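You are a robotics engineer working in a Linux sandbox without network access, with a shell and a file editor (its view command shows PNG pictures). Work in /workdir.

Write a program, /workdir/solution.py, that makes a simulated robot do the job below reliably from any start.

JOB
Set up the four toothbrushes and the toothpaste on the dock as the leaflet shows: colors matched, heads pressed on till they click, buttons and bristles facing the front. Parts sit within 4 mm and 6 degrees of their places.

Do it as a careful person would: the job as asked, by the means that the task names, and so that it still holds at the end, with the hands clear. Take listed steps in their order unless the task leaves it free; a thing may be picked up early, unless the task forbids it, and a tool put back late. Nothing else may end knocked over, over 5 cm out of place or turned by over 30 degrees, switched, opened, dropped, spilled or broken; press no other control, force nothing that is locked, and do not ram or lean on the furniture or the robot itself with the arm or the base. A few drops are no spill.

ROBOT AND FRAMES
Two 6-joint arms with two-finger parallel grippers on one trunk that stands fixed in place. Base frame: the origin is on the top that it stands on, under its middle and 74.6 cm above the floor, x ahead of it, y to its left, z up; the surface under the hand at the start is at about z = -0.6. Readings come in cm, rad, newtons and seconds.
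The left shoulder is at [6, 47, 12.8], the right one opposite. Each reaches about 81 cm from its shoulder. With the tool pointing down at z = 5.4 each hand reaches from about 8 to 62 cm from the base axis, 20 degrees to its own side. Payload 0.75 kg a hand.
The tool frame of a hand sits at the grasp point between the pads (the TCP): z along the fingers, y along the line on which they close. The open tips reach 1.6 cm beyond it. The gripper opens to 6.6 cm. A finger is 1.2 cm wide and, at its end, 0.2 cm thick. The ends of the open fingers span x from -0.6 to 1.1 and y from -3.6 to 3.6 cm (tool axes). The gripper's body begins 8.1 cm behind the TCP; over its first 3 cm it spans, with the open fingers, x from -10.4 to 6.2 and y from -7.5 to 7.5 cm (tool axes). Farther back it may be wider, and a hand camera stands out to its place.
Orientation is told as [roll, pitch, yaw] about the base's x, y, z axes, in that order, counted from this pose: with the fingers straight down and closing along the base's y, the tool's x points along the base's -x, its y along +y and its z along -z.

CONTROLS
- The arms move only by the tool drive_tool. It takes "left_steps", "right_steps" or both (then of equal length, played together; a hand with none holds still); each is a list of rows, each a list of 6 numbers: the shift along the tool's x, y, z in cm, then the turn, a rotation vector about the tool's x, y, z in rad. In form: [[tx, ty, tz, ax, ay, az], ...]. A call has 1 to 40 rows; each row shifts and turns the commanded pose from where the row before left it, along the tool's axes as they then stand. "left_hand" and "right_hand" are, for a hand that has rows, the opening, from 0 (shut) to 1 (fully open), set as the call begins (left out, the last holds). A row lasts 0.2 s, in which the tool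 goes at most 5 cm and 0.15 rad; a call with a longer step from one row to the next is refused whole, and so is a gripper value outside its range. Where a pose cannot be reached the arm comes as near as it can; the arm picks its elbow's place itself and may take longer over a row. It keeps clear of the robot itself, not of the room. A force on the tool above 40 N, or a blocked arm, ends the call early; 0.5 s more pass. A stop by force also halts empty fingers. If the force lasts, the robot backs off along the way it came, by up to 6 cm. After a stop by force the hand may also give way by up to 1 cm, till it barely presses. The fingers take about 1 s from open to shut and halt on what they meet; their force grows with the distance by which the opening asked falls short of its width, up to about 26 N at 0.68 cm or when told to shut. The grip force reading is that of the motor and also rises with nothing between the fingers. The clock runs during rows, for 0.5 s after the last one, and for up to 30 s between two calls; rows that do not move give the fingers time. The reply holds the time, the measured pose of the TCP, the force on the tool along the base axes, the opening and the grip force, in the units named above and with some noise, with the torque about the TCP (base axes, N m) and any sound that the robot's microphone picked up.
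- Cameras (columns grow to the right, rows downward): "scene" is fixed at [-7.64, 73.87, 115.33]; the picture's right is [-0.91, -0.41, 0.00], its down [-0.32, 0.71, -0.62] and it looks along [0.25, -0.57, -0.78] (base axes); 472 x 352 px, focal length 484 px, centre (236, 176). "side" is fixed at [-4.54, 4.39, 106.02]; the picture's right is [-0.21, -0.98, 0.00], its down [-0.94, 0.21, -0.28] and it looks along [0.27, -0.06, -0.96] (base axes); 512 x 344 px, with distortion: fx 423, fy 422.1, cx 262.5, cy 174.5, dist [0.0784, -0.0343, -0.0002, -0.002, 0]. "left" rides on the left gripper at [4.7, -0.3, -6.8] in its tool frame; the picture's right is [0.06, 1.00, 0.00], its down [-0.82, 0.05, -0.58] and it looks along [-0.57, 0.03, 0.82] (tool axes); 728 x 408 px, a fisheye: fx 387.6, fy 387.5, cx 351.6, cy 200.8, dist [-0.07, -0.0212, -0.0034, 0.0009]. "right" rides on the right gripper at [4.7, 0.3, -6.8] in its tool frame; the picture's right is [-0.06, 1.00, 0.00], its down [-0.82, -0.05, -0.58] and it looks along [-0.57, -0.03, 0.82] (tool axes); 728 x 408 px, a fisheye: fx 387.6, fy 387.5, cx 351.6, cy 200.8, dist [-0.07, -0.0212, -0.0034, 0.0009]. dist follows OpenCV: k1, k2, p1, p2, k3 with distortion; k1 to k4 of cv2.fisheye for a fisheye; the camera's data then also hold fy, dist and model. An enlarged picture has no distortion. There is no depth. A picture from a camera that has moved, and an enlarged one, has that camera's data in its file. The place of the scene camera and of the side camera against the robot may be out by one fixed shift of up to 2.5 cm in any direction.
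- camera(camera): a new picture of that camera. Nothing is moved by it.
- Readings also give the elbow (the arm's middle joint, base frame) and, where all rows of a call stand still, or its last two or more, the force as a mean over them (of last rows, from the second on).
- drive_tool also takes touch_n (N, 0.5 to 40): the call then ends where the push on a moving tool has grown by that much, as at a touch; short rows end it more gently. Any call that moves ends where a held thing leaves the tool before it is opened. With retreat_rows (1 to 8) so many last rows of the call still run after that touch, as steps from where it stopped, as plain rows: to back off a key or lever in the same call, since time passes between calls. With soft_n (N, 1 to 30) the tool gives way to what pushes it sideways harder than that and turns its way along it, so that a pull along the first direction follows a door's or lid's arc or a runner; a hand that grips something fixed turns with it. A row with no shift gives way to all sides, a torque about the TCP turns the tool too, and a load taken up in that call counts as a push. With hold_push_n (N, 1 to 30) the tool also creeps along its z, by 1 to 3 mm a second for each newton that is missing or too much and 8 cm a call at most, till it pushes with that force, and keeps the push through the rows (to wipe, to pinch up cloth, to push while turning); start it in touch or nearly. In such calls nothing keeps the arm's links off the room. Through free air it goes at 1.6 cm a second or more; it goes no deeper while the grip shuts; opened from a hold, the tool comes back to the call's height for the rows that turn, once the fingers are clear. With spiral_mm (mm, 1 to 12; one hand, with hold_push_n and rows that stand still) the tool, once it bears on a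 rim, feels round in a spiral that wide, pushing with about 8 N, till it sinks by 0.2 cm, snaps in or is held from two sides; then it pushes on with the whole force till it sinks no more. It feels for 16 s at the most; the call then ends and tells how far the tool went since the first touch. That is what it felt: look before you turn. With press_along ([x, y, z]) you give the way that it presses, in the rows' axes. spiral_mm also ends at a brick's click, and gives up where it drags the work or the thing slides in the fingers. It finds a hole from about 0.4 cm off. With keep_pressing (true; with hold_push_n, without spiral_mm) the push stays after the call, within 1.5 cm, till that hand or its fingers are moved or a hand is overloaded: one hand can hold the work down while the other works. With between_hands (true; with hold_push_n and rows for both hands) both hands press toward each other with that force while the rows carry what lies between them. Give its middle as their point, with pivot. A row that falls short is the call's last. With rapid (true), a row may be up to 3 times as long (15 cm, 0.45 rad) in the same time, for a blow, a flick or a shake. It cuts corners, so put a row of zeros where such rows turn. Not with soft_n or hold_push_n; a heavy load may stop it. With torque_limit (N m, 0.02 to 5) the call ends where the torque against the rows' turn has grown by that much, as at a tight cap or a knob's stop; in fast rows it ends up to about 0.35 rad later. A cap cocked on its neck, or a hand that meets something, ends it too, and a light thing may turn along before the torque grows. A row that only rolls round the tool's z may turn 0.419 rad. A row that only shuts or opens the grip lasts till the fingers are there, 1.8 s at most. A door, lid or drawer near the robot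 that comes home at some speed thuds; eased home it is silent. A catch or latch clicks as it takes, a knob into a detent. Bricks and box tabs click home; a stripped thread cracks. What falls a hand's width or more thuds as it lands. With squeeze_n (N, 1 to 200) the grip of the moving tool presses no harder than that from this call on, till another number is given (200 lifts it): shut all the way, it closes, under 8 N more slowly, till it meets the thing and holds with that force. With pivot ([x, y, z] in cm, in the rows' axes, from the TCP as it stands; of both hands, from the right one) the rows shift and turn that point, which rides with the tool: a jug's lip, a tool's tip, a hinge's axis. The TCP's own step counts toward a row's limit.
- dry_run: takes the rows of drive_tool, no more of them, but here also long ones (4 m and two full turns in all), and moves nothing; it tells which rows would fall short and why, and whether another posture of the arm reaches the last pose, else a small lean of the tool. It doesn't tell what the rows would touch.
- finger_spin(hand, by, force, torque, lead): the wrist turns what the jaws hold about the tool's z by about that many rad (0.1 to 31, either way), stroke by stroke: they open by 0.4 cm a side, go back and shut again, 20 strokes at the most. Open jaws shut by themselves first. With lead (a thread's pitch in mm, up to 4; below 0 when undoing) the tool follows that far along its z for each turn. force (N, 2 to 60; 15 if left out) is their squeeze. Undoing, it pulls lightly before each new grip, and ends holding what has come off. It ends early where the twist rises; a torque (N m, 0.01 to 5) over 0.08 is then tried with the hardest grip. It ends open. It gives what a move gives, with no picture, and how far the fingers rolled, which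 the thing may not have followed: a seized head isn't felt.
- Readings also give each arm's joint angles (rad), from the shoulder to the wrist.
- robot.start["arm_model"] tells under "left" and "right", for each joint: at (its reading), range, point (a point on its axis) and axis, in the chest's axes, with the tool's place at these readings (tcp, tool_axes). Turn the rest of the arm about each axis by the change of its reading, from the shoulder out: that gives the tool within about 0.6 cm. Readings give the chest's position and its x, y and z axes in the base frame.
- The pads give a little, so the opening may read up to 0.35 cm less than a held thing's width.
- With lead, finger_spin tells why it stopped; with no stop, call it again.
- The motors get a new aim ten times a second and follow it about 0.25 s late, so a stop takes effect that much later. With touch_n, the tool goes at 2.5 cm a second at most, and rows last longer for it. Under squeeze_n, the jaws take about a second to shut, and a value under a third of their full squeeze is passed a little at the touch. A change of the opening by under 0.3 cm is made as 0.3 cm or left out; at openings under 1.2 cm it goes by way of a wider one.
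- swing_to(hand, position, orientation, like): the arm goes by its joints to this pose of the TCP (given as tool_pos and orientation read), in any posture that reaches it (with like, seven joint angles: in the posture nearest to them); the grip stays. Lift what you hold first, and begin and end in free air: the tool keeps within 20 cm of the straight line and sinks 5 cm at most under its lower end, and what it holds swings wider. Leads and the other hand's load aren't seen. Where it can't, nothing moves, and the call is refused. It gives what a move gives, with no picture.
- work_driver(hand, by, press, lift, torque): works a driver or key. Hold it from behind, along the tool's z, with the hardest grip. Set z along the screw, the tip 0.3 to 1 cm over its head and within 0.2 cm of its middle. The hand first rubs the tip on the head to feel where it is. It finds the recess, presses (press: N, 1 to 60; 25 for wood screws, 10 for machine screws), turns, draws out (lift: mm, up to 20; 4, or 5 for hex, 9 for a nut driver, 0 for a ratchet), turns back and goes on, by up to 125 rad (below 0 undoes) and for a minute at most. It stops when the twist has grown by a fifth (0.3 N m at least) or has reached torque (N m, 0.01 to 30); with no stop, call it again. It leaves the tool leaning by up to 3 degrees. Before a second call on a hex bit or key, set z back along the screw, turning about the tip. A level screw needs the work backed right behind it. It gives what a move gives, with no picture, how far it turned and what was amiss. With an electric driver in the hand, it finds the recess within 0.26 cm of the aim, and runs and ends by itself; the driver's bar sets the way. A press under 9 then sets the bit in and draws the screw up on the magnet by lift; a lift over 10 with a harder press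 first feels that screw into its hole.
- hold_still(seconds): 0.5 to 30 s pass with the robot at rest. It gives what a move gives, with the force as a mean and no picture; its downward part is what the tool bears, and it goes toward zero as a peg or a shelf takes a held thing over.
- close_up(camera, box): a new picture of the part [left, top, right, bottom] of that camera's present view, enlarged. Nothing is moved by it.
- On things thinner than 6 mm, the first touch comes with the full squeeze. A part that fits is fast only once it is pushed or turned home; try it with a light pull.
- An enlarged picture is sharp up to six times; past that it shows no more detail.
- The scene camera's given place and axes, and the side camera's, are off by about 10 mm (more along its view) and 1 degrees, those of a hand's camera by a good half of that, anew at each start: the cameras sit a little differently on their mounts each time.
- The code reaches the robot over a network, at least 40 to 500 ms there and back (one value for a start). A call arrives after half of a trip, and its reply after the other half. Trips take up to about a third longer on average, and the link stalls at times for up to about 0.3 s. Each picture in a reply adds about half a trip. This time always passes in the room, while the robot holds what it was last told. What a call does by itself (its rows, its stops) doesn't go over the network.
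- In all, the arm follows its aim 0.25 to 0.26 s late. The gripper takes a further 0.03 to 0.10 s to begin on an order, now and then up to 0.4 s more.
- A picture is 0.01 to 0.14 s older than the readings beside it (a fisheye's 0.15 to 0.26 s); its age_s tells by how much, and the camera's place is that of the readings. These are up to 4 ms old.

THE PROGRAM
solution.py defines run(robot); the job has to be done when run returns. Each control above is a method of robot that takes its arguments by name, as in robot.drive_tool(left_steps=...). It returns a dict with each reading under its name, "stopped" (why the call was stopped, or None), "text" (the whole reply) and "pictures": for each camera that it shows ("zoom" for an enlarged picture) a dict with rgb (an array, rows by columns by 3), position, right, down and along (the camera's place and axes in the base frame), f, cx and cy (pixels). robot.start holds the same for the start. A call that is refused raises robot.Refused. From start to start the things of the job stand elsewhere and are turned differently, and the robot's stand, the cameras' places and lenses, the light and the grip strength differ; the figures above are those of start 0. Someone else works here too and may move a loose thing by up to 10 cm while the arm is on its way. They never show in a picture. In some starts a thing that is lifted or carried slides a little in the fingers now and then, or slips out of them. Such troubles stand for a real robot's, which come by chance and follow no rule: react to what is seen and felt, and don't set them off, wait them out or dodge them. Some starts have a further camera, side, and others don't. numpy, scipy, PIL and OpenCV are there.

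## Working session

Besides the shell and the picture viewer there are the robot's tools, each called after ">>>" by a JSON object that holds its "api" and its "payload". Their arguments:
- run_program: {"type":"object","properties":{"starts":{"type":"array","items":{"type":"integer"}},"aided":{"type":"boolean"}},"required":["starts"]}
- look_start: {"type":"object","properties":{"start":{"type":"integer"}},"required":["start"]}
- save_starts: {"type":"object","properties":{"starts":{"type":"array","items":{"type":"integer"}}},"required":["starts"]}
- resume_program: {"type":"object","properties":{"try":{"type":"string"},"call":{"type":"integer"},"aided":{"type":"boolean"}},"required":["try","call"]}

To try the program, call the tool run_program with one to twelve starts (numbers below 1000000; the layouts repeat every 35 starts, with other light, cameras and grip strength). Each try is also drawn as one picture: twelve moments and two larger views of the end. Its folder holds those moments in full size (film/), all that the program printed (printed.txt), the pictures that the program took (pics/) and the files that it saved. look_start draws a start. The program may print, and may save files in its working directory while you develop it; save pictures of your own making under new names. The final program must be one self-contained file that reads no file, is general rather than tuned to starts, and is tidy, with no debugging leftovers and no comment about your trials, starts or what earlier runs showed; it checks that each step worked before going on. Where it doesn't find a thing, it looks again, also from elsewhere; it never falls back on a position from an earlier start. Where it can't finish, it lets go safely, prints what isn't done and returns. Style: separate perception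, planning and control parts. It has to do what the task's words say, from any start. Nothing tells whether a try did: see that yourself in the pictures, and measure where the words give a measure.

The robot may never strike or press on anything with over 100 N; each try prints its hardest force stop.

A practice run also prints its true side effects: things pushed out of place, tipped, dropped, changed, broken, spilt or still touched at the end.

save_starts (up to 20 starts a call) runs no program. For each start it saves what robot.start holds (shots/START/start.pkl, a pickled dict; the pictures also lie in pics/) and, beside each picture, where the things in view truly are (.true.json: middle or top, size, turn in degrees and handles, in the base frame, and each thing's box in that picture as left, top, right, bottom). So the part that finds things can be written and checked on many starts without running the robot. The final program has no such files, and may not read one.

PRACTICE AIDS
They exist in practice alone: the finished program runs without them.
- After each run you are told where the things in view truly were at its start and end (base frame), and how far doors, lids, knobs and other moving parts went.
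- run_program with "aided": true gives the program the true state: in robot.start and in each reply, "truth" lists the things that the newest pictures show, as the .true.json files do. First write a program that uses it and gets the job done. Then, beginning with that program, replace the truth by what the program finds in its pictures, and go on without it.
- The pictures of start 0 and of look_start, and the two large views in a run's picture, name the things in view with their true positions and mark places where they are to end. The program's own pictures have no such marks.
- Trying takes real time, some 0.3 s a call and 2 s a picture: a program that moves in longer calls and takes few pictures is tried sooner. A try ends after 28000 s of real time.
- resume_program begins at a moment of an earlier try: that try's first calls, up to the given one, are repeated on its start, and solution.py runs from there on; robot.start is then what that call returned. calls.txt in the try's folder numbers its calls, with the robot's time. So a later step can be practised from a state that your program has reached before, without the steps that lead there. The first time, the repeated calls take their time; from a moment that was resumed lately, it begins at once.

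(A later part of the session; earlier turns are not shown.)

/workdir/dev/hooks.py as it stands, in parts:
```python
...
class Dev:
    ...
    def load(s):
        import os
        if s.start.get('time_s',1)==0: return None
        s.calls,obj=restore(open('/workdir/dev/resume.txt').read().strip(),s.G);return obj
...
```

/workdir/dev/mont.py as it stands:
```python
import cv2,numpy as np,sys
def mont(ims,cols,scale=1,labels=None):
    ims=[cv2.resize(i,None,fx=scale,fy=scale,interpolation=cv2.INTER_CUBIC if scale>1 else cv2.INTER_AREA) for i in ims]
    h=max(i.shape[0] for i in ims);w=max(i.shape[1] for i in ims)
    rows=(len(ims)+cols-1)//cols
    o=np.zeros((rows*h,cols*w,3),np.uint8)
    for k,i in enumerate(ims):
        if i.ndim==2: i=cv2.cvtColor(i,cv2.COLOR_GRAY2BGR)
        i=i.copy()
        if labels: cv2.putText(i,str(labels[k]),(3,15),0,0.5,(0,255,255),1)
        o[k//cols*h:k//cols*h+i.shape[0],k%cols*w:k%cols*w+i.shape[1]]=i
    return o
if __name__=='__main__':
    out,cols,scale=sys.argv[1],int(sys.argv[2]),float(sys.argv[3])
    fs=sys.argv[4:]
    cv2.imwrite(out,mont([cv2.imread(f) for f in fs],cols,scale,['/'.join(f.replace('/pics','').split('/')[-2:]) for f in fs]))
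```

>>> {"api": "run_program", "payload": {"starts": [15,31,5,28], "aided": true}}

```text
start 15: the program ran to its end; ended at 1705 s after 1077 calls; force stops 0; side effects: none; picture: runs/034_start15/film.png
truly, at the start (base frame, cm): charging dock middle [25.3, 7.0, 1.3], turned 28.0 degrees; toothbrush handle middle [7.1, 33.5, 6.7], turned -100.0 degrees; marker ring middle [34.9, -23.7, 0.9], turned -79.0 degrees; head cover middle [14.6, -17.8, 3.4], turned -3.0 degrees; toothbrush handle middle [11.8, 26.1, 6.7], turned -49.0 degrees; marker ring middle [32.8, -12.9, 0.9], turned -79.0 degrees; head cover middle [11.0, -23.6, 3.4], turned -78.0 degrees; toothbrush handle middle [19.9, 47.7, 6.7], turned -111.0 degrees; marker ring middle [36.0, -29.1, 0.9], turned -79.0 degrees; head cover middle [48.2, -24.1, 3.4], turned 69.0 degrees; toothbrush handle middle [30.7, 29.0, 6.7], turned -45.0 degrees; marker ring middle [33.9, -18.3, 0.9], turned -79.0 degrees; head cover middle [36.6, -37.3, 3.4], turned 135.0 degrees; toothpaste dispenser middle [23.3, 25.3, 6.3], turned 42.0 degrees; brush head middle [28.5, -19.3, 3.8], turned -79.0 degrees; brush head middle [30.6, -30.1, 3.8], turned -79.0 degrees
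truly, at the end (base frame, cm): charging dock middle [25.3, 7.0, 1.3], turned 28.0 degrees; toothbrush handle middle [14.2, 1.2, 8.1], turned 27.0 degrees; marker ring middle [14.2, 1.1, 13.1], turned -85.0 degrees; head cover middle [24.8, 6.7, 17.7], turned -156.0 degrees; toothbrush handle middle [19.6, 4.0, 8.1], turned 28.0 degrees; marker ring middle [19.6, 4.0, 13.1], turned 79.0 degrees; head cover middle [19.6, 3.9, 17.7], turned 153.0 degrees; toothbrush handle middle [24.9, 6.7, 8.1], turned 28.0 degrees; marker ring middle [24.9, 6.7, 13.1], turned -146.0 degrees; head cover middle [14.1, 1.2, 17.7], turned -161.0 degrees; toothbrush handle middle [30.1, 9.6, 8.1], turned 28.0 degrees; marker ring middle [30.1, 9.6, 13.1], turned -178.0 degrees; head cover middle [30.1, 9.6, 17.7], turned 154.0 degrees; toothpaste dispenser middle [36.0, 12.7, 7.7], turned 40.0 degrees; brush head middle [14.2, 1.2, 17.3], turned 30.0 degrees; brush head middle [19.6, 4.0, 17.3], turned 31.0 degrees
Trying anew: the clear cover does not sit well in the fingers
Trying anew: the clear cover does not sit well in the fingers
Trying anew: the clear cover does not sit well in the fingers
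Trying anew: the clear cover is not where it was
Trying anew: the clear cover did not go home
Trying anew: the clear cover does not go on
Trying anew: the clear cover does not go on
END

start 31: the program ran to its end; ended at 1506 s after 809 calls; force stops 0; side effects: tb cover0 is still touched; picture: runs/034_start31/film.png
truly, at the start (base frame, cm): charging dock middle [34.0, 15.8, 1.7], turned -78.0 degrees; toothbrush handle middle [18.0, 27.0, 7.1], turned -81.0 degrees; marker ring middle [37.7, -21.5, 1.3], turned -64.0 degrees; head cover middle [48.8, -4.7, 3.8], turned -126.0 degrees; toothbrush handle middle [25.3, 35.7, 7.1], turned -104.0 degrees; marker ring middle [32.9, -11.6, 1.3], turned -64.0 degrees; head cover middle [43.7, 8.5, 3.8], turned -82.0 degrees; toothbrush handle middle [30.7, 46.6, 7.1], turned -108.0 degrees; marker ring middle [40.1, -26.4, 1.3], turned -64.0 degrees; head cover middle [26.1, 1.2, 3.8], turned 55.0 degrees; toothbrush handle middle [41.0, 27.9, 7.1], turned -88.0 degrees; marker ring middle [35.3, -16.5, 1.3], turned -64.0 degrees; head cover middle [50.4, 1.7, 3.8], turned -88.0 degrees; toothpaste dispenser middle [9.8, 13.8, 6.7], turned -117.0 degrees; brush head middle [27.7, -12.7, 1.0], turned 113.0 degrees; brush head middle [35.2, -28.8, 4.2], turned -64.0 degrees
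truly, at the end (base frame, cm): charging dock middle [34.0, 15.8, 1.7], turned -78.0 degrees; toothbrush handle middle [31.6, 28.0, 8.5], turned -83.0 degrees; marker ring middle [31.5, 28.0, 13.5], turned 101.0 degrees; head cover middle [32.3, 15.7, 34.6], turned -97.0 degrees; toothbrush handle middle [32.7, 22.2, 8.5], turned -79.0 degrees; marker ring middle [32.7, 22.2, 13.5], turned -15.0 degrees; head cover middle [31.6, 28.0, 18.1], turned -31.0 degrees; toothbrush handle middle [33.6, 16.2, 8.5], turned -78.0 degrees; marker ring middle [33.3, 16.1, 13.6], turned -124.0 degrees; head cover middle [26.1, 1.2, 3.8], turned 55.0 degrees; toothbrush handle middle [35.2, 10.4, 8.5], turned -77.0 degrees; head cover middle [32.8, 22.2, 18.1], turned -114.0 degrees; toothpaste dispenser middle [9.8, 13.8, 6.7], turned -117.0 degrees; brush head middle [31.6, 28.0, 17.7], turned -87.0 degrees; brush head middle [32.7, 22.2, 17.7], turned -78.0 degrees; brush head middle [33.0, 16.0, 17.7], turned -76.0 degrees
Trying anew: the left arm was stopped: stopped in row 19 (left hand): the held thing left the tool; the commanded pose is now the measured one
Trying anew: the green head does not go on
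Trying anew: the clear cover did not go home
Trying anew: the clear cover does not sit well in the fingers
Trying anew: there is no place to put the load
Trying anew: there is no place to put the load
Trying anew: there is no place to put the load
Trying anew: there is no place to put the load
Trying anew: there is no place to put the load
Trying anew: there is no place to put the load
Trying anew: there is no place to put the load
Trying anew: there is no place to put the load
Trying anew: there is no place to put the load
Trying anew: there is no place to put the load
Trying anew: there is no place to put the load
Trying anew: there is no place to put the load
Trying anew: there is no place to put the load
Trying anew: there is no place to put the load
Trying anew: there is no place to put the load
Trying anew: there is no place to put the load
Trying anew: there is no place to put the load
Trying anew: there is no place to put the load
Trying anew: there is no place to put the load
Trying anew: there is no place to put the load
Trying anew: there is no place to put the load
Trying anew: there is no place to put the load
Trying anew: there is no place to put the load
Trying anew: there is no place to put the load
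Trying anew: there is no place to put the load
Trying anew: there is no place to put the load
Trying anew: there is no place to put the load
Trying anew: there is no place to put the load
Trying anew: there is no place to put the load
Trying anew: there is no place to put the load
Trying anew: there is no place to put the load
Trying anew: there is no place to put the load
Trying anew: there is no place to put the load
Trying anew: there is no place to put the load
Trying anew: there is no place to put the load
Trying anew: there is no place to put the load
Trying anew: there is no place to put the load
Trying anew: there is no place to put the load
Trying anew: there is no place to put the load
s if not p.done]);print('END')
             ~~~~~~~~^^
  File "solution.py", line 2093, in do_all
    self.do_step(parts)
    ~~~~~~~~~~~~^^^^^^^
  File "solution.py", line 2062, in do_step
    raise Stuck(f'the {part.name} could not be seated')
<run_path>.Stuck: the clear cover could not be seated

start 5: the program ran to its end; ended at 1740 s after 972 calls; force stops 1, the hardest at 55 N; side effects: none; picture: runs/034_start5/film.png
truly, at the start (base frame, cm): charging dock middle [29.6, 5.6, 1.8], turned 13.0 degrees; toothbrush handle middle [24.4, 33.6, 7.2], turned -76.0 degrees; marker ring middle [28.6, -33.5, 1.5], turned -99.0 degrees; head cover middle [39.6, -43.7, 1.0], turned -122.0 degrees; toothbrush handle middle [23.0, 21.2, 7.2], turned -66.0 degrees; marker ring middle [30.3, -22.7, 1.5], turned -99.0 degrees; head cover middle [15.9, -29.8, 3.9], turned -129.0 degrees; toothbrush handle middle [50.6, 27.8, 7.2], turned -129.0 degrees; marker ring middle [27.7, -38.9, 1.5], turned -99.0 degrees; head cover middle [36.7, -13.0, 3.9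], turned -125.0 degrees; toothbrush handle middle [47.0, 19.0, 7.2], turned -120.0 degrees; marker ring middle [29.5, -28.1, 1.5], turned -99.0 degrees; head cover middle [47.5, -31.9, 3.9], turned -95.0 degrees; toothpaste dispenser middle [30.3, 22.8, 6.8], turned -7.0 degrees; brush head middle [24.1, -23.0, 1.3], turned 152.0 degrees; brush head middle [22.4, -42.5, 0.9], turned -110.0 degrees
truly, at the end (base frame, cm): charging dock middle [29.6, 5.6, 1.8], turned 13.0 degrees; toothbrush handle middle [17.4, 2.9, 8.6], turned 10.0 degrees; marker ring middle [17.4, 2.9, 13.7], turned -93.0 degrees; head cover middle [34.9, 6.9, 18.2], turned -2.0 degrees; toothbrush handle middle [23.3, 4.2, 8.6], turned 14.0 degrees; marker ring middle [23.3, 4.2, 13.7], turned 58.0 degrees; head cover middle [23.2, 4.3, 18.2], turned 35.0 degrees; toothbrush handle middle [29.1, 5.5, 8.6], turned 14.0 degrees; marker ring middle [29.1, 5.5, 13.7], turned -85.0 degrees; head cover middle [17.4, 2.8, 18.2], turned -153.0 degrees; toothbrush handle middle [34.9, 6.8, 8.6], turned 13.0 degrees; marker ring middle [35.0, 6.8, 13.7], turned -154.0 degrees; head cover middle [29.0, 5.5, 18.2], turned -81.0 degrees; toothpaste dispenser middle [41.5, 8.3, 8.2], turned -133.0 degrees; brush head middle [17.4, 2.9, 17.8], turned 10.0 degrees; brush head middle [23.3, 4.2, 17.8], turned 13.0 degrees
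Trying anew: the right arm was stopped: stopped in row 1 (right hand): the force on the tool passed its limit at 55 N (the readings are from after the stop); the commanded pose is now the measured one
END

start 28: the program ran to its end; ended at 3434 s after 1898 calls; force stops 0; side effects: none; picture: runs/034_start28/film.png
truly, at the start (base frame, cm): charging dock middle [34.5, 1.4, 1.7], turned -101.0 degrees; toothbrush handle middle [24.2, 26.7, 7.1], turned -129.0 degrees; marker ring middle [26.3, -30.5, 1.3], turned -101.0 degrees; head cover middle [27.9, 12.8, 3.8], turned -14.0 degrees; toothbrush handle middle [32.7, 23.0, 7.1], turned -113.0 degrees; marker ring middle [28.3, -19.7, 1.3], turned -101.0 degrees; head cover middle [40.4, -13.8, 3.8], turned -11.0 degrees; toothbrush handle middle [53.9, 33.4, 7.1], turned -123.0 degrees; marker ring middle [25.2, -35.9, 1.3], turned -101.0 degrees; head cover middle [12.3, -9.5, 3.8], turned -156.0 degrees; toothbrush handle middle [45.5, 14.9, 7.1], turned -78.0 degrees; marker ring middle [27.3, -25.1, 1.3], turned -101.0 degrees; head cover middle [40.3, -23.4, 3.8], turned -117.0 degrees; toothpaste dispenser middle [17.3, 20.6, 6.7], turned -163.0 degrees; brush head middle [21.1, -25.2, 1.1], turned -175.0 degrees; brush head middle [19.8, -34.9, 4.2], turned -101.0 degrees
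truly, at the end (base frame, cm): charging dock middle [34.5, 1.3, 1.7], turned -101.0 degrees; toothbrush handle middle [36.9, 13.6, 8.5], turned -101.0 degrees; marker ring middle [36.9, 13.6, 13.5], turned -123.0 degrees; head cover middle [33.5, -4.0, 18.1], turned -30.0 degrees; toothbrush handle middle [35.7, 7.7, 8.5], turned -101.0 degrees; marker ring middle [35.7, 7.8, 13.5], turned -34.0 degrees; head cover middle [36.9, 13.7, 18.1], turned 157.0 degrees; toothbrush handle middle [34.5, 1.8, 8.5], turned -101.0 degrees; marker ring middle [34.5, 1.8, 13.5], turned -137.0 degrees; head cover middle [34.6, 1.9, 18.1], turned 154.0 degrees; toothbrush handle middle [33.4, -4.0, 8.5], turned -101.0 degrees; marker ring middle [33.4, -4.0, 13.5], turned -122.0 degrees; head cover middle [35.8, 7.7, 18.1], turned 24.0 degrees; toothpaste dispenser middle [32.1, -10.6, 8.1], turned -114.0 degrees; brush head middle [36.9, 13.6, 17.7], turned -102.0 degrees; brush head middle [35.7, 7.7, 17.8], turned -120.0 degrees
Trying anew: there is no place to put the load
Trying anew: the clear cover does not go on
Trying anew: the clear cover does not go on
Trying anew: the clear cover does not go on
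Trying anew: the clear cover does not go on
Trying anew: no posture serves
Trying anew: the clear cover has moved
END
```

View /workdir/runs/034_start15/film.png

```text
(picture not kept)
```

```bash
cd /workdir; cat > dev/track.py <<'E'
"""changes of true yaw/pos of seated handles and heads over a run"""
import sys,glob,pickle,numpy as np
run='/workdir/runs/'+sys.argv[1];last={}
for f in sorted(glob.glob(run+'/v*.pkl')):
    T=pickle.load(open(f,'rb'))[2];d=[t for t in T if 'dock' in t['name']]
    if d: D=d[0]
    a=np.radians(D['yaw']);R=np.array([[np.cos(a),np.sin(a)],[-np.sin(a),np.cos(a)]])
    for t in T:
        p=R@(np.array(t['centre'])-D['centre'])[:2];z=round(t['centre'][2]-D['centre'][2]+2.1,1)
        if abs(p[1])<1 and abs(p[0])<15 and t['name'] in('brush head','toothbrush handle') and z<(18.5 if 'head' in t['name'] else 9.1):
            k=(t['name'][-6:],int(round((p[0]+12.5)/6)));y=(t['yaw']-D['yaw']+180)%360-180
            if k not in last or abs(y-last[k])>1.5: print(f[-8:-4],k,y,z,end='; ');last[k]=y
print()
E
for s in 28 31 15 5; do python3 dev/track.py 034_start$s; grep -E "DONE|INSPECT" runs/034_start$s/log.txt | awk '{printf "%s %s %s %s; ", $1,$4,$5,$6}' | cut -c1-700; echo; done
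```

```text
0145 ('handle', 3) 1.0 8.9; 0179 ('handle', 2) 1.0 8.9; 0212 ('handle', 1) -1.0 8.9; 0249 ('handle', 0) 0.0 8.9; 0420 ('h head', 0) -1.0 18.1; 0465 ('handle', 1) 15.0 8.9; 0484 ('handle', 1) 18.0 8.9; 0500 ('h head', 1) -1.0 18.2; 0536 ('handle', 2) -24.0 8.9; 0596 ('handle', 2) -22.0 8.9; 0693 ('handle', 2) -24.0 8.9; 0733 ('handle', 2) -22.0 8.9; 0870 ('handle', 2) -24.0 8.9; 0909 ('handle', 2) -22.0 8.9; 0967 ('handle', 2) -25.0 8.9; 0989 ('handle', 2) -21.0 8.9; 1350 ('handle', 2) -23.0 8.9; 1365 ('handle', 2) -14.0 8.9; 1404 ('handle', 2) -17.0 8.9; 1409 ('handle', 2) -19.0 8.9; 1416 ('handle', 2) -17.0 8.9; 1772 ('handle', 1) 9.0 8.9; 1772 ('h head', 1) -10.0 18.2; 1781 ('handle', 1) 0.0 8.9; 1781 ('h head', 1) -19.0 18.2; 1792 ('handle', 2) -7.0 8.9; 1801 ('handle', 2) 0.0 8.9; 
151 DONE orange handle; 184 DONE green handle; 218 DONE pink handle; 258 DONE blue handle; 283 DONE blue ring; 317 DONE pink ring; 343 DONE green ring; 369 DONE orange ring; 420 DONE blue head; 500 DONE pink head; 1155 DONE green head; 1203 DONE orange head; 1257 DONE clear cover; 1318 DONE clear cover; 1416 DONE clear cover; 1706 DONE clear cover; 1731 DONE teal toothpaste; 1734 INSPECT blue handle; 1738 INSPECT pink handle; 1740 INSPECT green handle; 1742 INSPECT orange handle; 1745 INSPECT clear cover; 1748 INSPECT clear cover; 1755 INSPECT clear cover; 1758 INSPECT clear cover; 1760 INSPECT teal toothpaste; 1782 DONE pink handle; 1802 DONE green handle; 1804 INSPECT blue handle; 1806 INS

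0103 ('handle', 3) 0.0 8.9; 0139 ('handle', 2) 1.0 8.9; 0177 ('handle', 1) 5.0 8.9; 0198 ('handle', 1) 0.0 8.9; 0229 ('handle', 0) 0.0 8.9; 0431 ('handle', 0) -3.0 8.9; 0431 ('h head', 0) -5.0 18.1; 0492 ('h head', 1) 0.0 18.1; 0605 ('handle', 2) -1.0 8.9; 0682 ('h head', 0) -7.0 18.1; 0684 ('handle', 0) -5.0 8.9; 0688 ('h head', 0) -9.0 18.1; 
109 DONE orange handle; 145 DONE green handle; 201 DONE pink handle; 235 DONE blue handle; 280 DONE blue ring; 306 DONE pink ring; 333 DONE green ring; 362 DONE orange ring; 431 DONE blue head; 492 DONE pink head; 605 DONE green head; 653 DONE orange head; 724 DONE clear cover; 754 DONE clear cover; 

0128 ('handle', 0) 0.0 8.9; 0163 ('handle', 1) 1.0 8.9; 0196 ('handle', 2) 0.0 8.9; 0235 ('handle', 3) 14.0 8.9; 0253 ('handle', 3) -45.0 8.9; 0268 ('handle', 3) 12.0 8.9; 0285 ('handle', 3) 0.0 8.9; 0508 ('handle', 2) -3.0 8.9; 0571 ('h head', 1) 3.0 18.1; 0629 ('h head', 0) 2.0 18.1; 0718 ('handle', 2) 4.0 8.9; 0726 ('handle', 2) 2.0 8.9; 0744 ('handle', 2) -1.0 8.9; 
134 DONE blue handle; 169 DONE pink handle; 202 DONE green handle; 287 DONE orange handle; 316 DONE orange ring; 342 DONE blue ring; 366 DONE green ring; 392 DONE pink ring; 459 DONE orange head; 526 DONE green head; 571 DONE pink head; 629 DONE blue head; 675 DONE clear cover; 826 DONE clear cover; 870 DONE clear cover; 1031 DONE clear cover; 1056 DONE teal toothpaste; 1059 INSPECT blue handle; 1061 INSPECT pink handle; 1063 INSPECT green handle; 1064 INSPECT orange handle; 1066 INSPECT clear cover; 1068 INSPECT clear cover; 1070 INSPECT clear cover; 1072 INSPECT clear cover; 1076 INSPECT teal toothpaste; 

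0127 ('handle', 0) -2.0 8.9; 0167 ('handle', 1) 0.0 8.9; 0206 ('handle', 2) 1.0 9.0; 0242 ('handle', 3) 0.0 9.0; 0570 ('h head', 0) -3.0 18.1; 0648 ('h head', 1) 0.0 18.1; 
133 DONE blue handle; 172 DONE pink handle; 211 DONE green handle; 248 DONE orange handle; 278 DONE orange ring; 304 DONE green ring; 346 DONE blue ring; 384 DONE pink ring; 435 DONE orange head; 499 DONE green head; 570 DONE blue head; 648 DONE pink head; 681 DONE clear cover; 801 DONE clear cover; 841 DONE clear cover; 876 DONE clear cover; 951 DONE teal toothpaste; 954 INSPECT blue handle; 956 INSPECT pink handle; 958 INSPECT green handle; 960 INSPECT orange handle; 963 INSPECT clear cover; 965 INSPECT clear cover; 967 INSPECT clear cover; 969 INSPECT clear cover; 971 INSPECT teal toothpaste; 
```

```bash
cd /workdir; awk '$1>=420 && $1<=720' runs/034_start28/log.txt | grep -v "short\|  hold\|  seat\|over\|from\|shut\|ODD\|front" | grep -v "refit .*\(cover\|tray\)" | cut -c1-175 | awk '{$2="";$3="";print}' | head -90
```

```text
420   refit blue handle 0.902 0.158 [ 0.067 -0.109 0.12 ] tilt 0.6 | T [-0. -0.05 -0.13] tilt 0 dyaw 0.7
420   refit blue head 0.827 1.0 [-0.075 -0.116 0.113] tilt 1.6 | T [ 0.01 0.12 -0.09] tilt 2 dyaw 0.1
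420   CHECKPOINT blue head
420   DONE blue head [ 0.386 0.102 0.111 -0.023 0.004 -0.005] None
424   refit orange head 0.904 1.0 [0.07 0.099 0.052] tilt 0.2
425   refit pink head 0.784 1.0 [ 0.056 0.07 -0.016] tilt 0.6 | T [-0.32 0.14 -0.15] tilt 0 dyaw -101.8
426   refit pink head 0.778 1.0 [0.029 0.015 0.054] tilt 0.7 | T [-0.34 0.13 -0.2 ] tilt 0 dyaw -101.8
426   fine 8.5 | T [-0.34 0.13 -0.2 ] tilt 0 dyaw -0.3
426   PICK pink head 2.996 right 1 pitch 45.352 [ 19.367 -35.168 5.109] [ 0.268 0.084 2.385 0.418 1.317 -2.81 ]
429   refit pink head 0.816 1.0 [-0.19 0.068 -0.184] tilt 0.2 | T [-0.18 0.03 -0.02] tilt 0 dyaw -0.3
430   at [ 0.04 -0.097 -0.079 0.002 0.005 -0.005]
433   PUT pink head True -50.0 hold 3.264 44.397 [ 0.902 0.66 0.95 0.686 1.093 -1.212]
447   down 1.71 [-0.081 0.099 1.489] tilt 0.4 [16.3, 20.3, 4.3]
449   down 1.4 [-0.101 0.024 1.49 ] tilt 0.4 [15.3, 19.9, 3.5]
452   refit pink handle 0.805 0.099 [-0.031 0.057 -0.038] tilt 0.3 | T [-0. 0.03 -0.14] tilt 0 dyaw -0.5
452   refit pink head 0.909 1.0 [-0.067 0.17 0.102] tilt 0.7 | T [ 0. -0.06 -0.1 ] tilt 1 dyaw -5.5
455   refit pink head 0.838 0.991 [ 0.109 -0.193 -0.02 ] tilt 0.6 | T [-0.11 0.13 -0.08] tilt 1 dyaw -5.5
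455   fine -3.5 | T [-0.11 0.13 -0.08] tilt 1 dyaw -2.0
455   TWIST pink head right 53.5 53.5 pitch 59.508 [ 1.187 0.682 0.75 -0.328 1.225 0.559]
458   refit pink head 0.951 1.0 [-0.099 0.08 -0.007] tilt 0.8 | T [-0.02 0. -0.07] tilt 1 dyaw -2.0
460   at [-0.076 -0.007 0.037 -0.003 -0.001 0.002]
462   turned [ 0.023 0.055 0.199 0.004 0.001 -0.004]
465   refit pink handle 0.809 0.165 [-0.048 0.023 -0.057] tilt 0.1 | T [ 0.02 -0.01 -0.12] tilt 0 dyaw 15.5
465   refit pink head 0.945 1.0 [-0.04 -0.03 -0.132] tilt 1.3 | T [-0.02 -0.08 -0.14] tilt 2 dyaw -2.2
467   refit pink head 0.946 1.0 [-0.003 0.011 -0.034] tilt 1.6 | T [ 0. -0.03 -0.1 ] tilt 2 dyaw -2.2
467   fine -0.75 | T [ 0. -0.03 -0.1 ] tilt 2 dyaw -1.5
467   TWIST pink head right 1.0 1.0 pitch 59.787 [ 1.138 0.619 0.858 -0.174 1.114 0.3 ]
469   refit pink head 0.959 1.0 [ 0.011 0.041 -0.001] tilt 1.7 | T [-0.02 -0.08 -0.1 ] tilt 2 dyaw -1.5
470   at [-0.086 0.025 -0.039 -0.002 -0.006 -0.003]
472   turned [ 0.008 0.117 0.083 -0. 0.004 -0.002]
473   press 6 [ 0.003 -0.191 0.029 -0.005 0.002 -0.002] [4.4, 8.8, 1.0] 0.97 None
474   press 12 [ 0.001 -0.263 -0.169 -0.007 0.005 -0.008] [-0.3, -0.6, -0.5] 0.97 None
475   press 16 [-0.01 -0.284 -0.287 -0.008 0.006 -0.008] [2.9, 6.9, 6.7] 0.97 None
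476   press 20 [-0.033 -0.306 -0.673 -0.012 0.01 -0.007] [3.8, 8.0, 8.9] 0.97 None
477   press 23 [-0.103 -0.408 -0.912 -0.014 0.011 -0.007] [-2.6, -6.2, 6.3] 0.97 None
478   press 26 [-0.068 -0.409 -1.007 -0.007 0.008 -0.008] [-3.4, -7.9, 8.7] 0.97 None
479   press 29 [-0.065 -0.41 -1.029 -0.006 0.006 -0.01 ] [5.3, 13.2, 20.2] 0.97 None
480   press 32 [-0.07 -0.44 -1.065 -0.012 0.008 -0.008] [-4.0, -10.4, 11.5] 0.97 None
484   refit pink handle 0.77 0.148 [-0.05 0.041 0. ] tilt 0.7 | T [ 0.1 0.02 -0.17] tilt 0 dyaw 18.5
484   refit pink head 0.952 1.0 [-0.024 0.099 -0.008] tilt 0.8 | T [ 0.04 -0.02 -0.16] tilt 1 dyaw -1.1
486   refit pink head 0.902 1.0 [-0.007 -0.004 -0.045] tilt 0.8 | T [ 0.04 -0.03 -0.11] tilt 1 dyaw -1.1
486   fine -1.0 | T [ 0.04 -0.03 -0.11] tilt 1 dyaw -0.1
486   TWIST pink head left 1.323 1.323 pitch 74.974 [-0.845 0.378 1.225 -0.191 1.407 0.942]
489   refit pink head 0.91 1.0 [ 0.036 -0.053 0.026] tilt 1.4 | T [-0.04 0.02 -0.14] tilt 1 dyaw -0.1
490   at [ 0.03 -0.036 0.114 0.005 0.004 0.001]
492   turned [ 0.02 0.029 -0.009 -0.004 -0.001 0.003]
493   press 6 [ 0.091 -0.036 -0.008 -0.005 -0. 0.005] [2.4, -3.6, 12.3] 0.97 None
494   press 12 [ 0.081 -0.006 -0.009 -0.002 0.001 0.004] [3.8, -4.2, 16.3] 0.97 None
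495   press 16 [ 0.071 -0.036 -0.018 -0.003 0.001 0. ] [3.4, -4.0, 19.1] 0.97 None
496   press 20 [ 0.082 0.061 -0.329 0.001 0.004 -0.001] [3.9, -4.4, 18.3] 0.97 snap
500   refit pink handle 0.819 0.089 [-0.147 -0.016 -0.019] tilt 0.2 | T [ 0.01 0.16 -0.16] tilt 0 dyaw 18.5
500   refit pink head 0.936 0.829 [-0.002 -0.017 0.075] tilt 0.8 | T [ 0.02 0.04 -0.12] tilt 1 dyaw -0.4
500   CHECKPOINT pink head
500   DONE pink head [-0.06 -0.101 0.075 -0.016 0.002 -0. ] None
503   refit green head 0.805 1.0 [ 0.047 -0.224 -0.235] tilt 89.8
504   refit green head 0.843 1.0 [0.121 0.142 0.653] tilt 96.1
504   PICK green head 1.083 right 1 pitch 63.934 [23.178 1.337 1.956] [ 1.262 0.462 1.746 -0.11 0.44 0.103]
507   refit green head 0.934 1.0 [ 0.1 -0.025 -0.238] tilt 94.3
509   at [ 0.091 0.139 -0.155 0.002 -0.002 0.002]
512   PUT green head True -0.0 hold 4.202 flipped 19.808 [0.827 0.283 1.82 1.645 0.64 1.118]
522   down 1.71 [-0.05 -0.026 1.745] tilt 0.8 [1.8, 0.8, 5.3]
524   down 1.4 [ 0.001 -0.007 1.46 ] tilt 0.6 [1.7, 0.8, 4.9]
527   refit green handle 0.835 0.088 [-0.062 0.088 -0.007] tilt 0.4 | T [-0.07 -0.24 -0.23] tilt 0 dyaw 0.3
527   refit green head 0.88 1.0 [-0.026 0.043 0.073] tilt 0.3
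528   refit green head 0.865 1.0 [-0.002 0.001 0.015] tilt 0.7
528   fine 8.5
528   TWIST green head right -28.5 -28.5 pitch 59.654 [ 1.079 0.37 1.267 -0.07 0.934 0.057]
530   refit green head 0.948 1.0 [-0.03 -0.097 -0.102] tilt 1.0
531   at [ 0.029 -0.09 -0.053 0.006 -0.006 0.003]
533   turned [ 0.034 0.109 -0.006 0.003 0.002 -0.005]
536   refit green handle 0.768 0.112 [-0.007 0.011 -0.078] tilt 0.0 | T [-0.09 -0.12 -0.16] tilt 0 dyaw -23.7
536   refit green head 0.843 1.0 [-0.033 0.087 -0.052] tilt 0.9
538   refit green head 0.904 1.0 [-0.015 -0.064 -0.046] tilt 1.3
538   fine 0.25
538   TWIST green head right 0.021 0.021 pitch 59.335 [ 1.177 0.425 1.19 -0.379 1.067 0.732]
540   refit green head 0.8 1.0 [0.045 0.044 0.03 ] tilt 0.9
541   at [-0.107 0.029 -0.088 -0.002 -0. 0.006]
543   turned [ 0.103 0.045 0.008 -0.003 -0. 0. ]
544   press 6 [ 0.091 -0.036 -0.174 -0. -0.004 -0. ] [1.2, 7.2, 9.4] 0.94 None
545   press 12 [ 0.074 -0.14 -0.734 -0.009 0.003 -0.006] [1.7, 2.9, 10.9] 0.94 None
546   press 16 [ 0.08 -0.051 -0.905 -0.004 0.002 -0.008] [3.4, 8.8, 18.0] 0.94 None
547   press 20 [ 0.075 -0.033 -0.958 -0.002 -0.001 -0.004] [0.3, 0.0, 17.2] 0.94 None
548   press 23 [ 0.052 -0.084 -1.164 -0.005 0.001 -0.004] [0.4, 5.3, 20.3] 0.94 None
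549   press 26 [ 0.052 -0.077 -1.46 -0.009 0.003 -0.008] [3.5, 7.2, 22.4] 0.94 None
550   press 29 [ 0.058 -0.029 -1.484 -0.005 -0.001 -0.006] [3.3, 9.1, 28.4] 0.94 None
551   press 32 [ 0.061 -0.03 -1.485 -0.004 -0.003 -0.006] [2.4, 3.6, 28.2] 0.94 None
555   refit green handle 0.88 0.135 [-0.002 -0.001 -0.068] tilt 0.1 | T [-0.09 -0.11 -0.17] tilt 0 dyaw -23.7
555   refit green head 0.861 0.83 [ 0.094 0.013 -0.01 ] tilt 0.3
557   refit green head 0.951 0.815 [-0.032 -0.012 0.032] tilt 0.5
557   fine 0.5
```

```bash
cd /workdir; cat > dev/lg.sh <<'E'
#!/bin/bash
# lg.sh run from to [exclude regex]
awk -v a=$2 -v b=$3 '$1>=a && $1<=b' /workdir/runs/$1/log.txt | grep -Ev "short|from|shut|ODD|front|CHECKP|${4:-zzzz}" | awk '{$2="";$3="";print}' | sed -E 's/([0-9]\.[0-9]{2})[0-9]+/\1/g; s/\[ /[/g; s/ \]/]/g; s/ +/ /g; s/(\b)0\./\1./g' | cut -c1-150
E
chmod +x dev/lg.sh; dev/lg.sh 034_start15 630 800 'refit|over'
```

```text
637 at [-.07 -.14 -. -.00 .00 .00]
640 hold .81 .77 2.47 [.03 -.01 .00 -.00 .00 .00] | T [-.31 -.03 -.16] tilt 1
642 hold .83 .75 2.47 [.00 .00 -.01 -.00 -.00 .00] | T [-.06 -.11 -.12] tilt 3
642 seat .99 .44 [-.07 -.05 .13] tilt .1 eye [12.93 -16.18 11.25]
644 hold .83 .79 2.47 [-.00 -.00 .01 .00 -.00 -.00] | T [-.03 -.07 -.09] tilt 0
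646 hold .82 .79 2.47 [.00 .00 -.00 -. -. .] | T [-.08 -.12 -.05] tilt 0
646 seat .0 .0 [. . .] tilt .1 eye [3.88 -7.97 10.63]
648 hold .78 .77 2.47 [.00 -.00 .00 .00 -.00 -.00] | T [-.09 -.07 -.05] tilt 0
648 seat .0 .0 [. . .] tilt .1 eye [3.89 -8.00 10.82]
650 hold .85 .77 2.47 [-.01 -.00 -. -.00 .00 .00] | T [-.03 -.13 -.11] tilt 0
650 seat .0 .0 [. . .] tilt .1 eye [3.84 -8.05 10.77]
652 hold .85 .77 2.47 [.00 .00 -.01 -. . .] | T [-.04 -.11 -.1] tilt 0
652 seat .0 .0 [. . .] tilt .1 eye [3.96 -8.06 11.14]
654 hold .82 .77 2.47 [.00 .00 .00 -. -.00 .] | T [-.1 -.09 -.04] tilt 0
654 down 7.18 [.02 -.15 7.21] tilt .3 [13.8, 16.4, 3.1]
656 hold .78 .78 2.47 [-.01 .00 .04 -. -.01 .] | T [-.03 -.11 -.05] tilt 0
656 seat .77 .21 [.13 -.04 -.03] tilt .2 eye [3.81 -8.01 3.75]
658 hold .79 .78 2.47 [. -.00 .01 -. -.00 .] | T [-.06 -.13 -.07] tilt 0
658 seat .8 .13 [-.02 .01 .00] tilt .3 eye [3.73 -7.84 4.01]
660 hold .83 .78 2.47 [-.00 .00 -.00 -. .00 .] | T [-.08 -.14 -.08] tilt 0
660 seat .79 .11 [.00 .00 .00] tilt .4 eye [3.89 -7.93 4.10]
662 hold .79 .78 2.47 [.00 .00 -.00 -. -.00 .] | T [-.05 -.11 .03] tilt 1
662 down .33 [-.07 .04 .57] tilt 1.2 [2.1, 2.0, 6.2]
664 hold .84 .77 2.47 [-.00 -.01 -.02 .00 .00 -.00] | T [-.04 -.09 .] tilt 1
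664 seat .79 .16 [-.00 -.02 -.06] tilt .5 eye [3.75 -7.90 4.05]
666 hold .84 .79 2.47 [.00 .00 -.03 -. .00 .00] | T [-.02 -.08 -.08] tilt 1
666 seat .72 .12 [. .05 .03] tilt .6 eye [3.82 -7.77 4.19]
668 hold .80 .77 2.47 [-.00 .00 .01 .00 -.00 -.00] | T [-.02 -.09 -.02] tilt 1
668 seat .72 .14 [-.01 -.02 -.01] tilt .7 eye [3.82 -7.82 4.09]
670 hold .83 .77 2.47 [-.00 -.00 .01 -.00 .00 .00] | T [-.05 -.11 -.09] tilt 1
670 down .33 [-.08 .02 .32] tilt .7 [2.5, 1.9, 4.7]
672 hold .82 .77 2.47 [-.00 .00 -.00 -.00 .00 .00] | T [-.07 -.15 -.01] tilt 1
672 down .05 [-.07 .03 -.05] tilt .9 [-3.9, -5.9, 3.1]
683 at [.05 .09 -.01 -.00 -.00 -.00]
686 hold .72 .75 2.47 [-.06 -.00 -.01 .00 .00 -.00] | T [-.12 -.02 -.19] tilt 0
688 hold .82 .76 2.47 [.02 -. .00 -. -.01 .] | T [.01 -.07 -.09] tilt 3
688 seat .80 .90 [-.20 -.06 .04] tilt .3 eye [-12.34 -12.06 20.18]
690 hold .78 .75 2.47 [-.04 .00 .02 . .01 -.] | T [-.03 -.09 -.06] tilt 0
692 hold .82 .73 2.47 [.04 .00 -.02 . -.01 -.] | T [.03 -.06 -.05] tilt 1
692 seat .0 .0 [. . .] tilt .3 eye [-7.04 -3.39 16.41]
694 hold .78 .73 2.47 [.02 .00 -.01 .00 -.00 -.00] | T [.03 -.06 -.03] tilt 1
694 seat .0 .0 [. . .] tilt .3 eye [-6.92 -3.47 16.48]
696 hold .79 .73 2.47 [-.04 -.00 .02 -.00 .01 .00] | T [-.01 .01 -.06] tilt 1
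696 down 7.18 [.07 -.13 7.21] tilt .2 [5.6, 24.8, 8.3]
698 hold .64 .73 2.47 [.04 . -.07 .00 -.00 -.00] | T [-.01 .12 -.08] tilt 0
698 seat .0 .0 [.05 -.07 -.00] tilt .4 eye [-6.94 -3.40 9.76]
700 hold .74 .75 2.47 [-.01 -. -.00 . -.00 -.] | T [.02 -.02 -.1] tilt 1
700 seat .68 .07 [.04 .00 .02] tilt .3 eye [-6.98 -3.21 9.92]
702 hold .57 .71 2.47 [-.05 -.00 -.11 -.00 .02 .] | T [-.02 .01 -.28] tilt 0
702 seat .75 .06 [.04 -.06 .00] tilt .4 eye [-7.02 -3.32 9.21]
704 hold .72 .75 2.47 [.04 .00 .11 . -.02 -.] | T [.03 . -.14] tilt 1
704 seat .68 .06 [.03 -.06 -.01] tilt .4 eye [-6.89 -3.26 9.86]
706 hold .65 .75 2.47 [.02 .00 .00 .00 -.00 -.00] | T [.03 . -.12] tilt 1
706 down .33 [.07 .14 .78] tilt 1.1 [3.0, 18.8, 6.8]
708 hold .53 .71 2.47 [-.09 -.00 -.14 -.00 .03 .00] | T [.06 .05 -.28] tilt 0
708 seat .75 .05 [-.02 -.07 -.04] tilt .4 eye [-6.86 -3.33 9.56]
710 hold .57 .73 2.47 [-.06 .00 -.04 -. -.01 .] | T [-.01 -. -.34] tilt 1
710 seat .73 .07 [-.01 .01 -.00] tilt .3 eye [-6.5 -3.06 9.38]
712 hold .66 .72 2.47 [-.08 -.02 -.26 -.00 -.03 .00] | T [.08 .12 -.59] tilt 1
712 seat .0 .0 [. . .] tilt .3 eye [-6.46 -3.09 9.55]
714 hold .60 .72 2.47 [-.07 .02 .12 .00 .05 -.00] | T [-.06 .01 -.5] tilt 2
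714 seat .69 .14 [.02 .09 .05] tilt .4 eye [-6.66 -2.99 9.17]
716 hold .65 .62 2.47 [.57 -.04 .09 .01 .13 -.01] | T [.26 .17 -.19] tilt 2
716 down .33 [-.52 -.35 .75] tilt 9.6 [2.7, 14.0, 13.2]
718 hold .63 .72 2.47 [-.32 .04 .28 -.00 .00 .00] | T [.03 -.04 .02] tilt 2
718 seat .0 .0 [. . .] tilt .4 eye [-7.08 -3.25 9.01]
720 hold .56 .72 2.45 [.01 -. -.00 .00 -.00 -.00] | T [-.04 .04 .] tilt 1
720 seat .0 .0 [. . .] tilt .4 eye [-7.68 -4.00 7.53]
722 hold .65 .69 2.45 [.79 .13 2.98 -. .10 -.00]
722 seat .0 .0 [. . .] tilt .4 eye [-7.86 -3.98 7.94]
724 hold .50 .55 2.45 [-.56 -.03 -1.07 .03 .35 -.01] | T [-.1 -.03 1.89] tilt 1
724 seat .0 .0 [. . .] tilt .4 eye [-8.30 -4.06 9.81]
726 hold .67 .64 2.45 [-.54 .03 -.48 -.02 -.45 .02] | T [-.78 -.51 .91] tilt 1
726 seat .51 .07 [.10 -.16 -.01] tilt .3 eye [-6.35 -2.75 10.83]
728 hold .67 .72 2.45 [-.02 .01 -.09 . .06 -.00] | T [-.69 -.53 .91] tilt 3
728 down .33 [1.82 1.43 1.21] tilt 3.0 [1.2, 12.1, 12.9]
730 hold .55 .58 2.45 [-.31 -.00 -.25 .03 .51 -.04] | T [-.39 -.23 .82] tilt 1
730 seat .0 .0 [. . .] tilt .4 eye [-8.32 -4.41 8.62]
732 hold .68 .71 2.45 [.28 -.01 .77 -.01 -.48 .02] | T [-.89 -.6 1.26] tilt 4
732 seat .29 .15 [.03 -.09 -.] tilt .3 eye [-6.37 -2.78 8.54]
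734 hold .57 .77 2.43 [-.68 .12 .56 -.02 .09 -.00]
734 seat .0 .0 [. . .] tilt .4 eye [-7.94 -4.14 8.51]
736 hold .44 .77 2.43 [-.00 -.00 -.00 . .00 .00]
737 hold .43 .86 2.43 [-.02 -.00 .00 -.00 .00 .00]
737 seat .0 .0 [. . .] tilt .4 eye [-8.52 -4.53 8.60]
739 hold .49 .78 2.43 [-.01 .00 .13 -.00 -.01 -.00]
740 hold .47 .86 2.43 [-.00 .00 .10 -. -.00 -.00]
740 down .33 [.41 .26 .85] tilt 6.2 [1.9, 12.8, 9.4]
742 hold .52 .62 2.43 [1.29 -.14 .10 .03 .00 .02]
742 seat .0 .0 [. . .] tilt .4 eye [-9.25 -5.04 7.98]
744 hold .60 .68 2.43 [.03 .05 .23 -.03 -.03 .01]
744 seat .0 .0 [. . .] tilt .4 eye [-9.47 -4.54 8.76]
746 hold .56 .66 2.43 [.84 .17 3.36 -.03 -.02 -.04]
746 seat .0 .0 [-.00 -.07 -.07] tilt .4 eye [-9.54 -4.74 8.34]
748 hold .43 .60 2.43 [.12 .00 -.70 . -.33 -.00]
749 hold .32 .74 2.43 [.01 -.02 .09 -.01 -.01 .05]
752 hold .47 .51 2.43 [1.11 -.08 .03 .03 .48 -.05]
753 hold .43 .59 2.43 [1.23 -.04 .52 .04 .41 -.01]
753 seat .68 1.0 [.07 -.11 .09] tilt .3 eye [15.00 -16.63 14.76]
755 hold .52 .45 2.43 [-.54 .03 -.54 -.02 -.36 .00]
757 hold .57 .58 2.43 [-.87 -.09 -.82 .03 -.32 .03]
757 seat .0 .0 [. . .] tilt .3 eye [3.58 -12.00 19.39]
759 hold .36 .95 2.43 [.13 .01 -.14 -.02 .03 .00]
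760 hold .34 1.0 2.43 [.27 -.00 -.24 -.02 .02 .01]
763 hold .34 1.0 2.43 [.05 .02 -.14 .02 -.00 -.03]
764 hold .37 1.0 2.43 [-.02 .02 -.37 .01 .01 -.02]
766 hold .33 .73 2.43 [-.64 -.00 -.22 -.04 -.18 .01]
767 hold .26 1.0 2.43 [-.02 .00 -.29 -.02 .00 .01]
785 at [.08 .12 .02 -.00 -.00 -.]
788 hold .66 .72 2.43 [-.11 .00 .04 -.00 -.01 .] | T [-.01 -.01 -.05] tilt 0
790 hold .67 .72 2.43 [.12 -.02 -.10 .00 .01 -.00] | T [-.02 .03 -.09] tilt 6
790 seat .77 1.0 [-.06 -.01 .10] tilt .3 eye [-3.50 -8.86 21.08]
792 hold .71 .72 2.43 [.01 .00 -.01 .00 -.00 -.] | T [.01 -.04 -.09] tilt 1
794 hold .74 .72 2.43 [.00 .00 -.02 .00 -.00 -.] | T [-. -.04 -.08] tilt 0
794 seat .0 .0 [. . .] tilt .3 eye [-4.46 -4.90 19.27]
796 hold .73 .72 2.43 [.02 .00 -.03 . -.00 -.] | T [. .01 -.14] tilt 0
796 down 7.18 [.05 -.20 7.07] tilt .3 [5.8, 22.1, 10.1]
798 hold .76 .72 2.43 [-. -. .02 -.00 .00 .] | T [.05 .09 -.13] tilt 1
798 seat .77 .35 [-.00 -.00 .01] tilt .3 eye [-4.45 -4.68 12.47]
800 hold .75 .72 2.43 [-.03 -.00 .03 -. .00 -.] | T [-.07 -. -.03] tilt 0
800 down .33 [-.01 .01 .55] tilt .3 [4.2, 17.6, 6.7]
```

```bash
cd /workdir/runs/034_start15; python3 ../../dev/mont.py ../../view/m.png 3 0.62 v0656*.jpg v0700*.jpg v0712*.jpg v0722*.jpg v0798*.jpg v0800*.jpg; cd ..; for s in 15 5 28 31; do awk '/PUT clear/{printf "\n%s hold %s pitch %s:", $1,$10,$11;c=1} c&&/ down /{s=$0; sub(/.*down /,"",s); gsub(/[][]/," ",s); split(s,a," "); printf " %.1f", a[4]} /PUT teal/{c=0}' 034_start$s/log.txt; done
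```

```text
640 hold 2.695 pitch 28.089: 7.2 0.6 0.3 -0.1
686 hold 4.104 pitch 57.433: 7.2 0.8 0.8 1.2 0.9
750 hold 9.225 pitch 40.504:
761 hold 8.611 pitch 56.59:
764 hold 8.611 pitch 56.59:
788 hold 5.352 pitch 70.645: 7.1 0.6 0.5
803 hold 5.312 pitch 69.846: 7.1 0.3 0.1
837 hold 5.137 pitch 69.752: 7.2 0.6 0.5 0.4
882 hold 5.368 pitch 70.429: 7.2 0.8 0.8 0.7 0.7 0.7
939 hold 5.394 pitch 64.869: 7.2 0.7 0.6 0.6 0.6 0.6
992 hold 5.337 pitch 64.969: 7.2 0.6 0.7 0.4 0.2
660 hold 5.629 pitch 66.612: 7.1 0.3 0.3
697 hold 2.767 pitch 30.07: 7.0 0.7 0.7 0.9 0.6 0.2 0.2
774 hold 5.415 pitch 70.304: 7.2 0.4 0.2
812 hold 4.172 pitch 56.932: 7.1 0.5 0.0
851 hold 3.237 pitch 45.249: 7.2 0.4 0.0
1214 hold 6.51 pitch 78.427:
1232 hold 5.373 pitch 69.318: 7.1 0.3 0.0
1268 hold 2.555 pitch 28.457:
1287 hold 5.341 pitch 69.514: 7.1 0.6 0.4 0.1
1328 hold 4.088 pitch 57.827: 7.2 0.7 0.4 0.3
1382 hold 4.285 pitch 57.435: 7.2 -1.6 -1.7
1426 hold 4.326 pitch 58.575: 7.1 0.6 0.6 0.7 0.7 0.7
1493 hold 4.343 pitch 51.498: 7.0 0.6 0.6 0.6 0.6 0.6
1554 hold 4.22 pitch 50.289: 7.2 0.7 0.7 0.7 0.7 0.7
1601 hold 4.215 pitch 49.317:
1620 hold 5.215 pitch 70.175: 7.2 0.6 0.7 0.6 0.6 0.7
1677 hold 5.167 pitch 69.285: 7.1 0.6 0.2 0.0
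1844 hold 5.561 pitch 69.426: 7.1 0.6 0.6 0.2 -0.0
664 hold 5.162 pitch 68.581: 7.1 0.7 0.5 0.6
697 hold 3.39 pitch 64.165: 7.1 0.4 0.1
735 hold 5.438 pitch 69.317: 7.2 0.3 0.1
764 hold 3.165 pitch 43.624: 7.3 0.7 0.9 3.3
```

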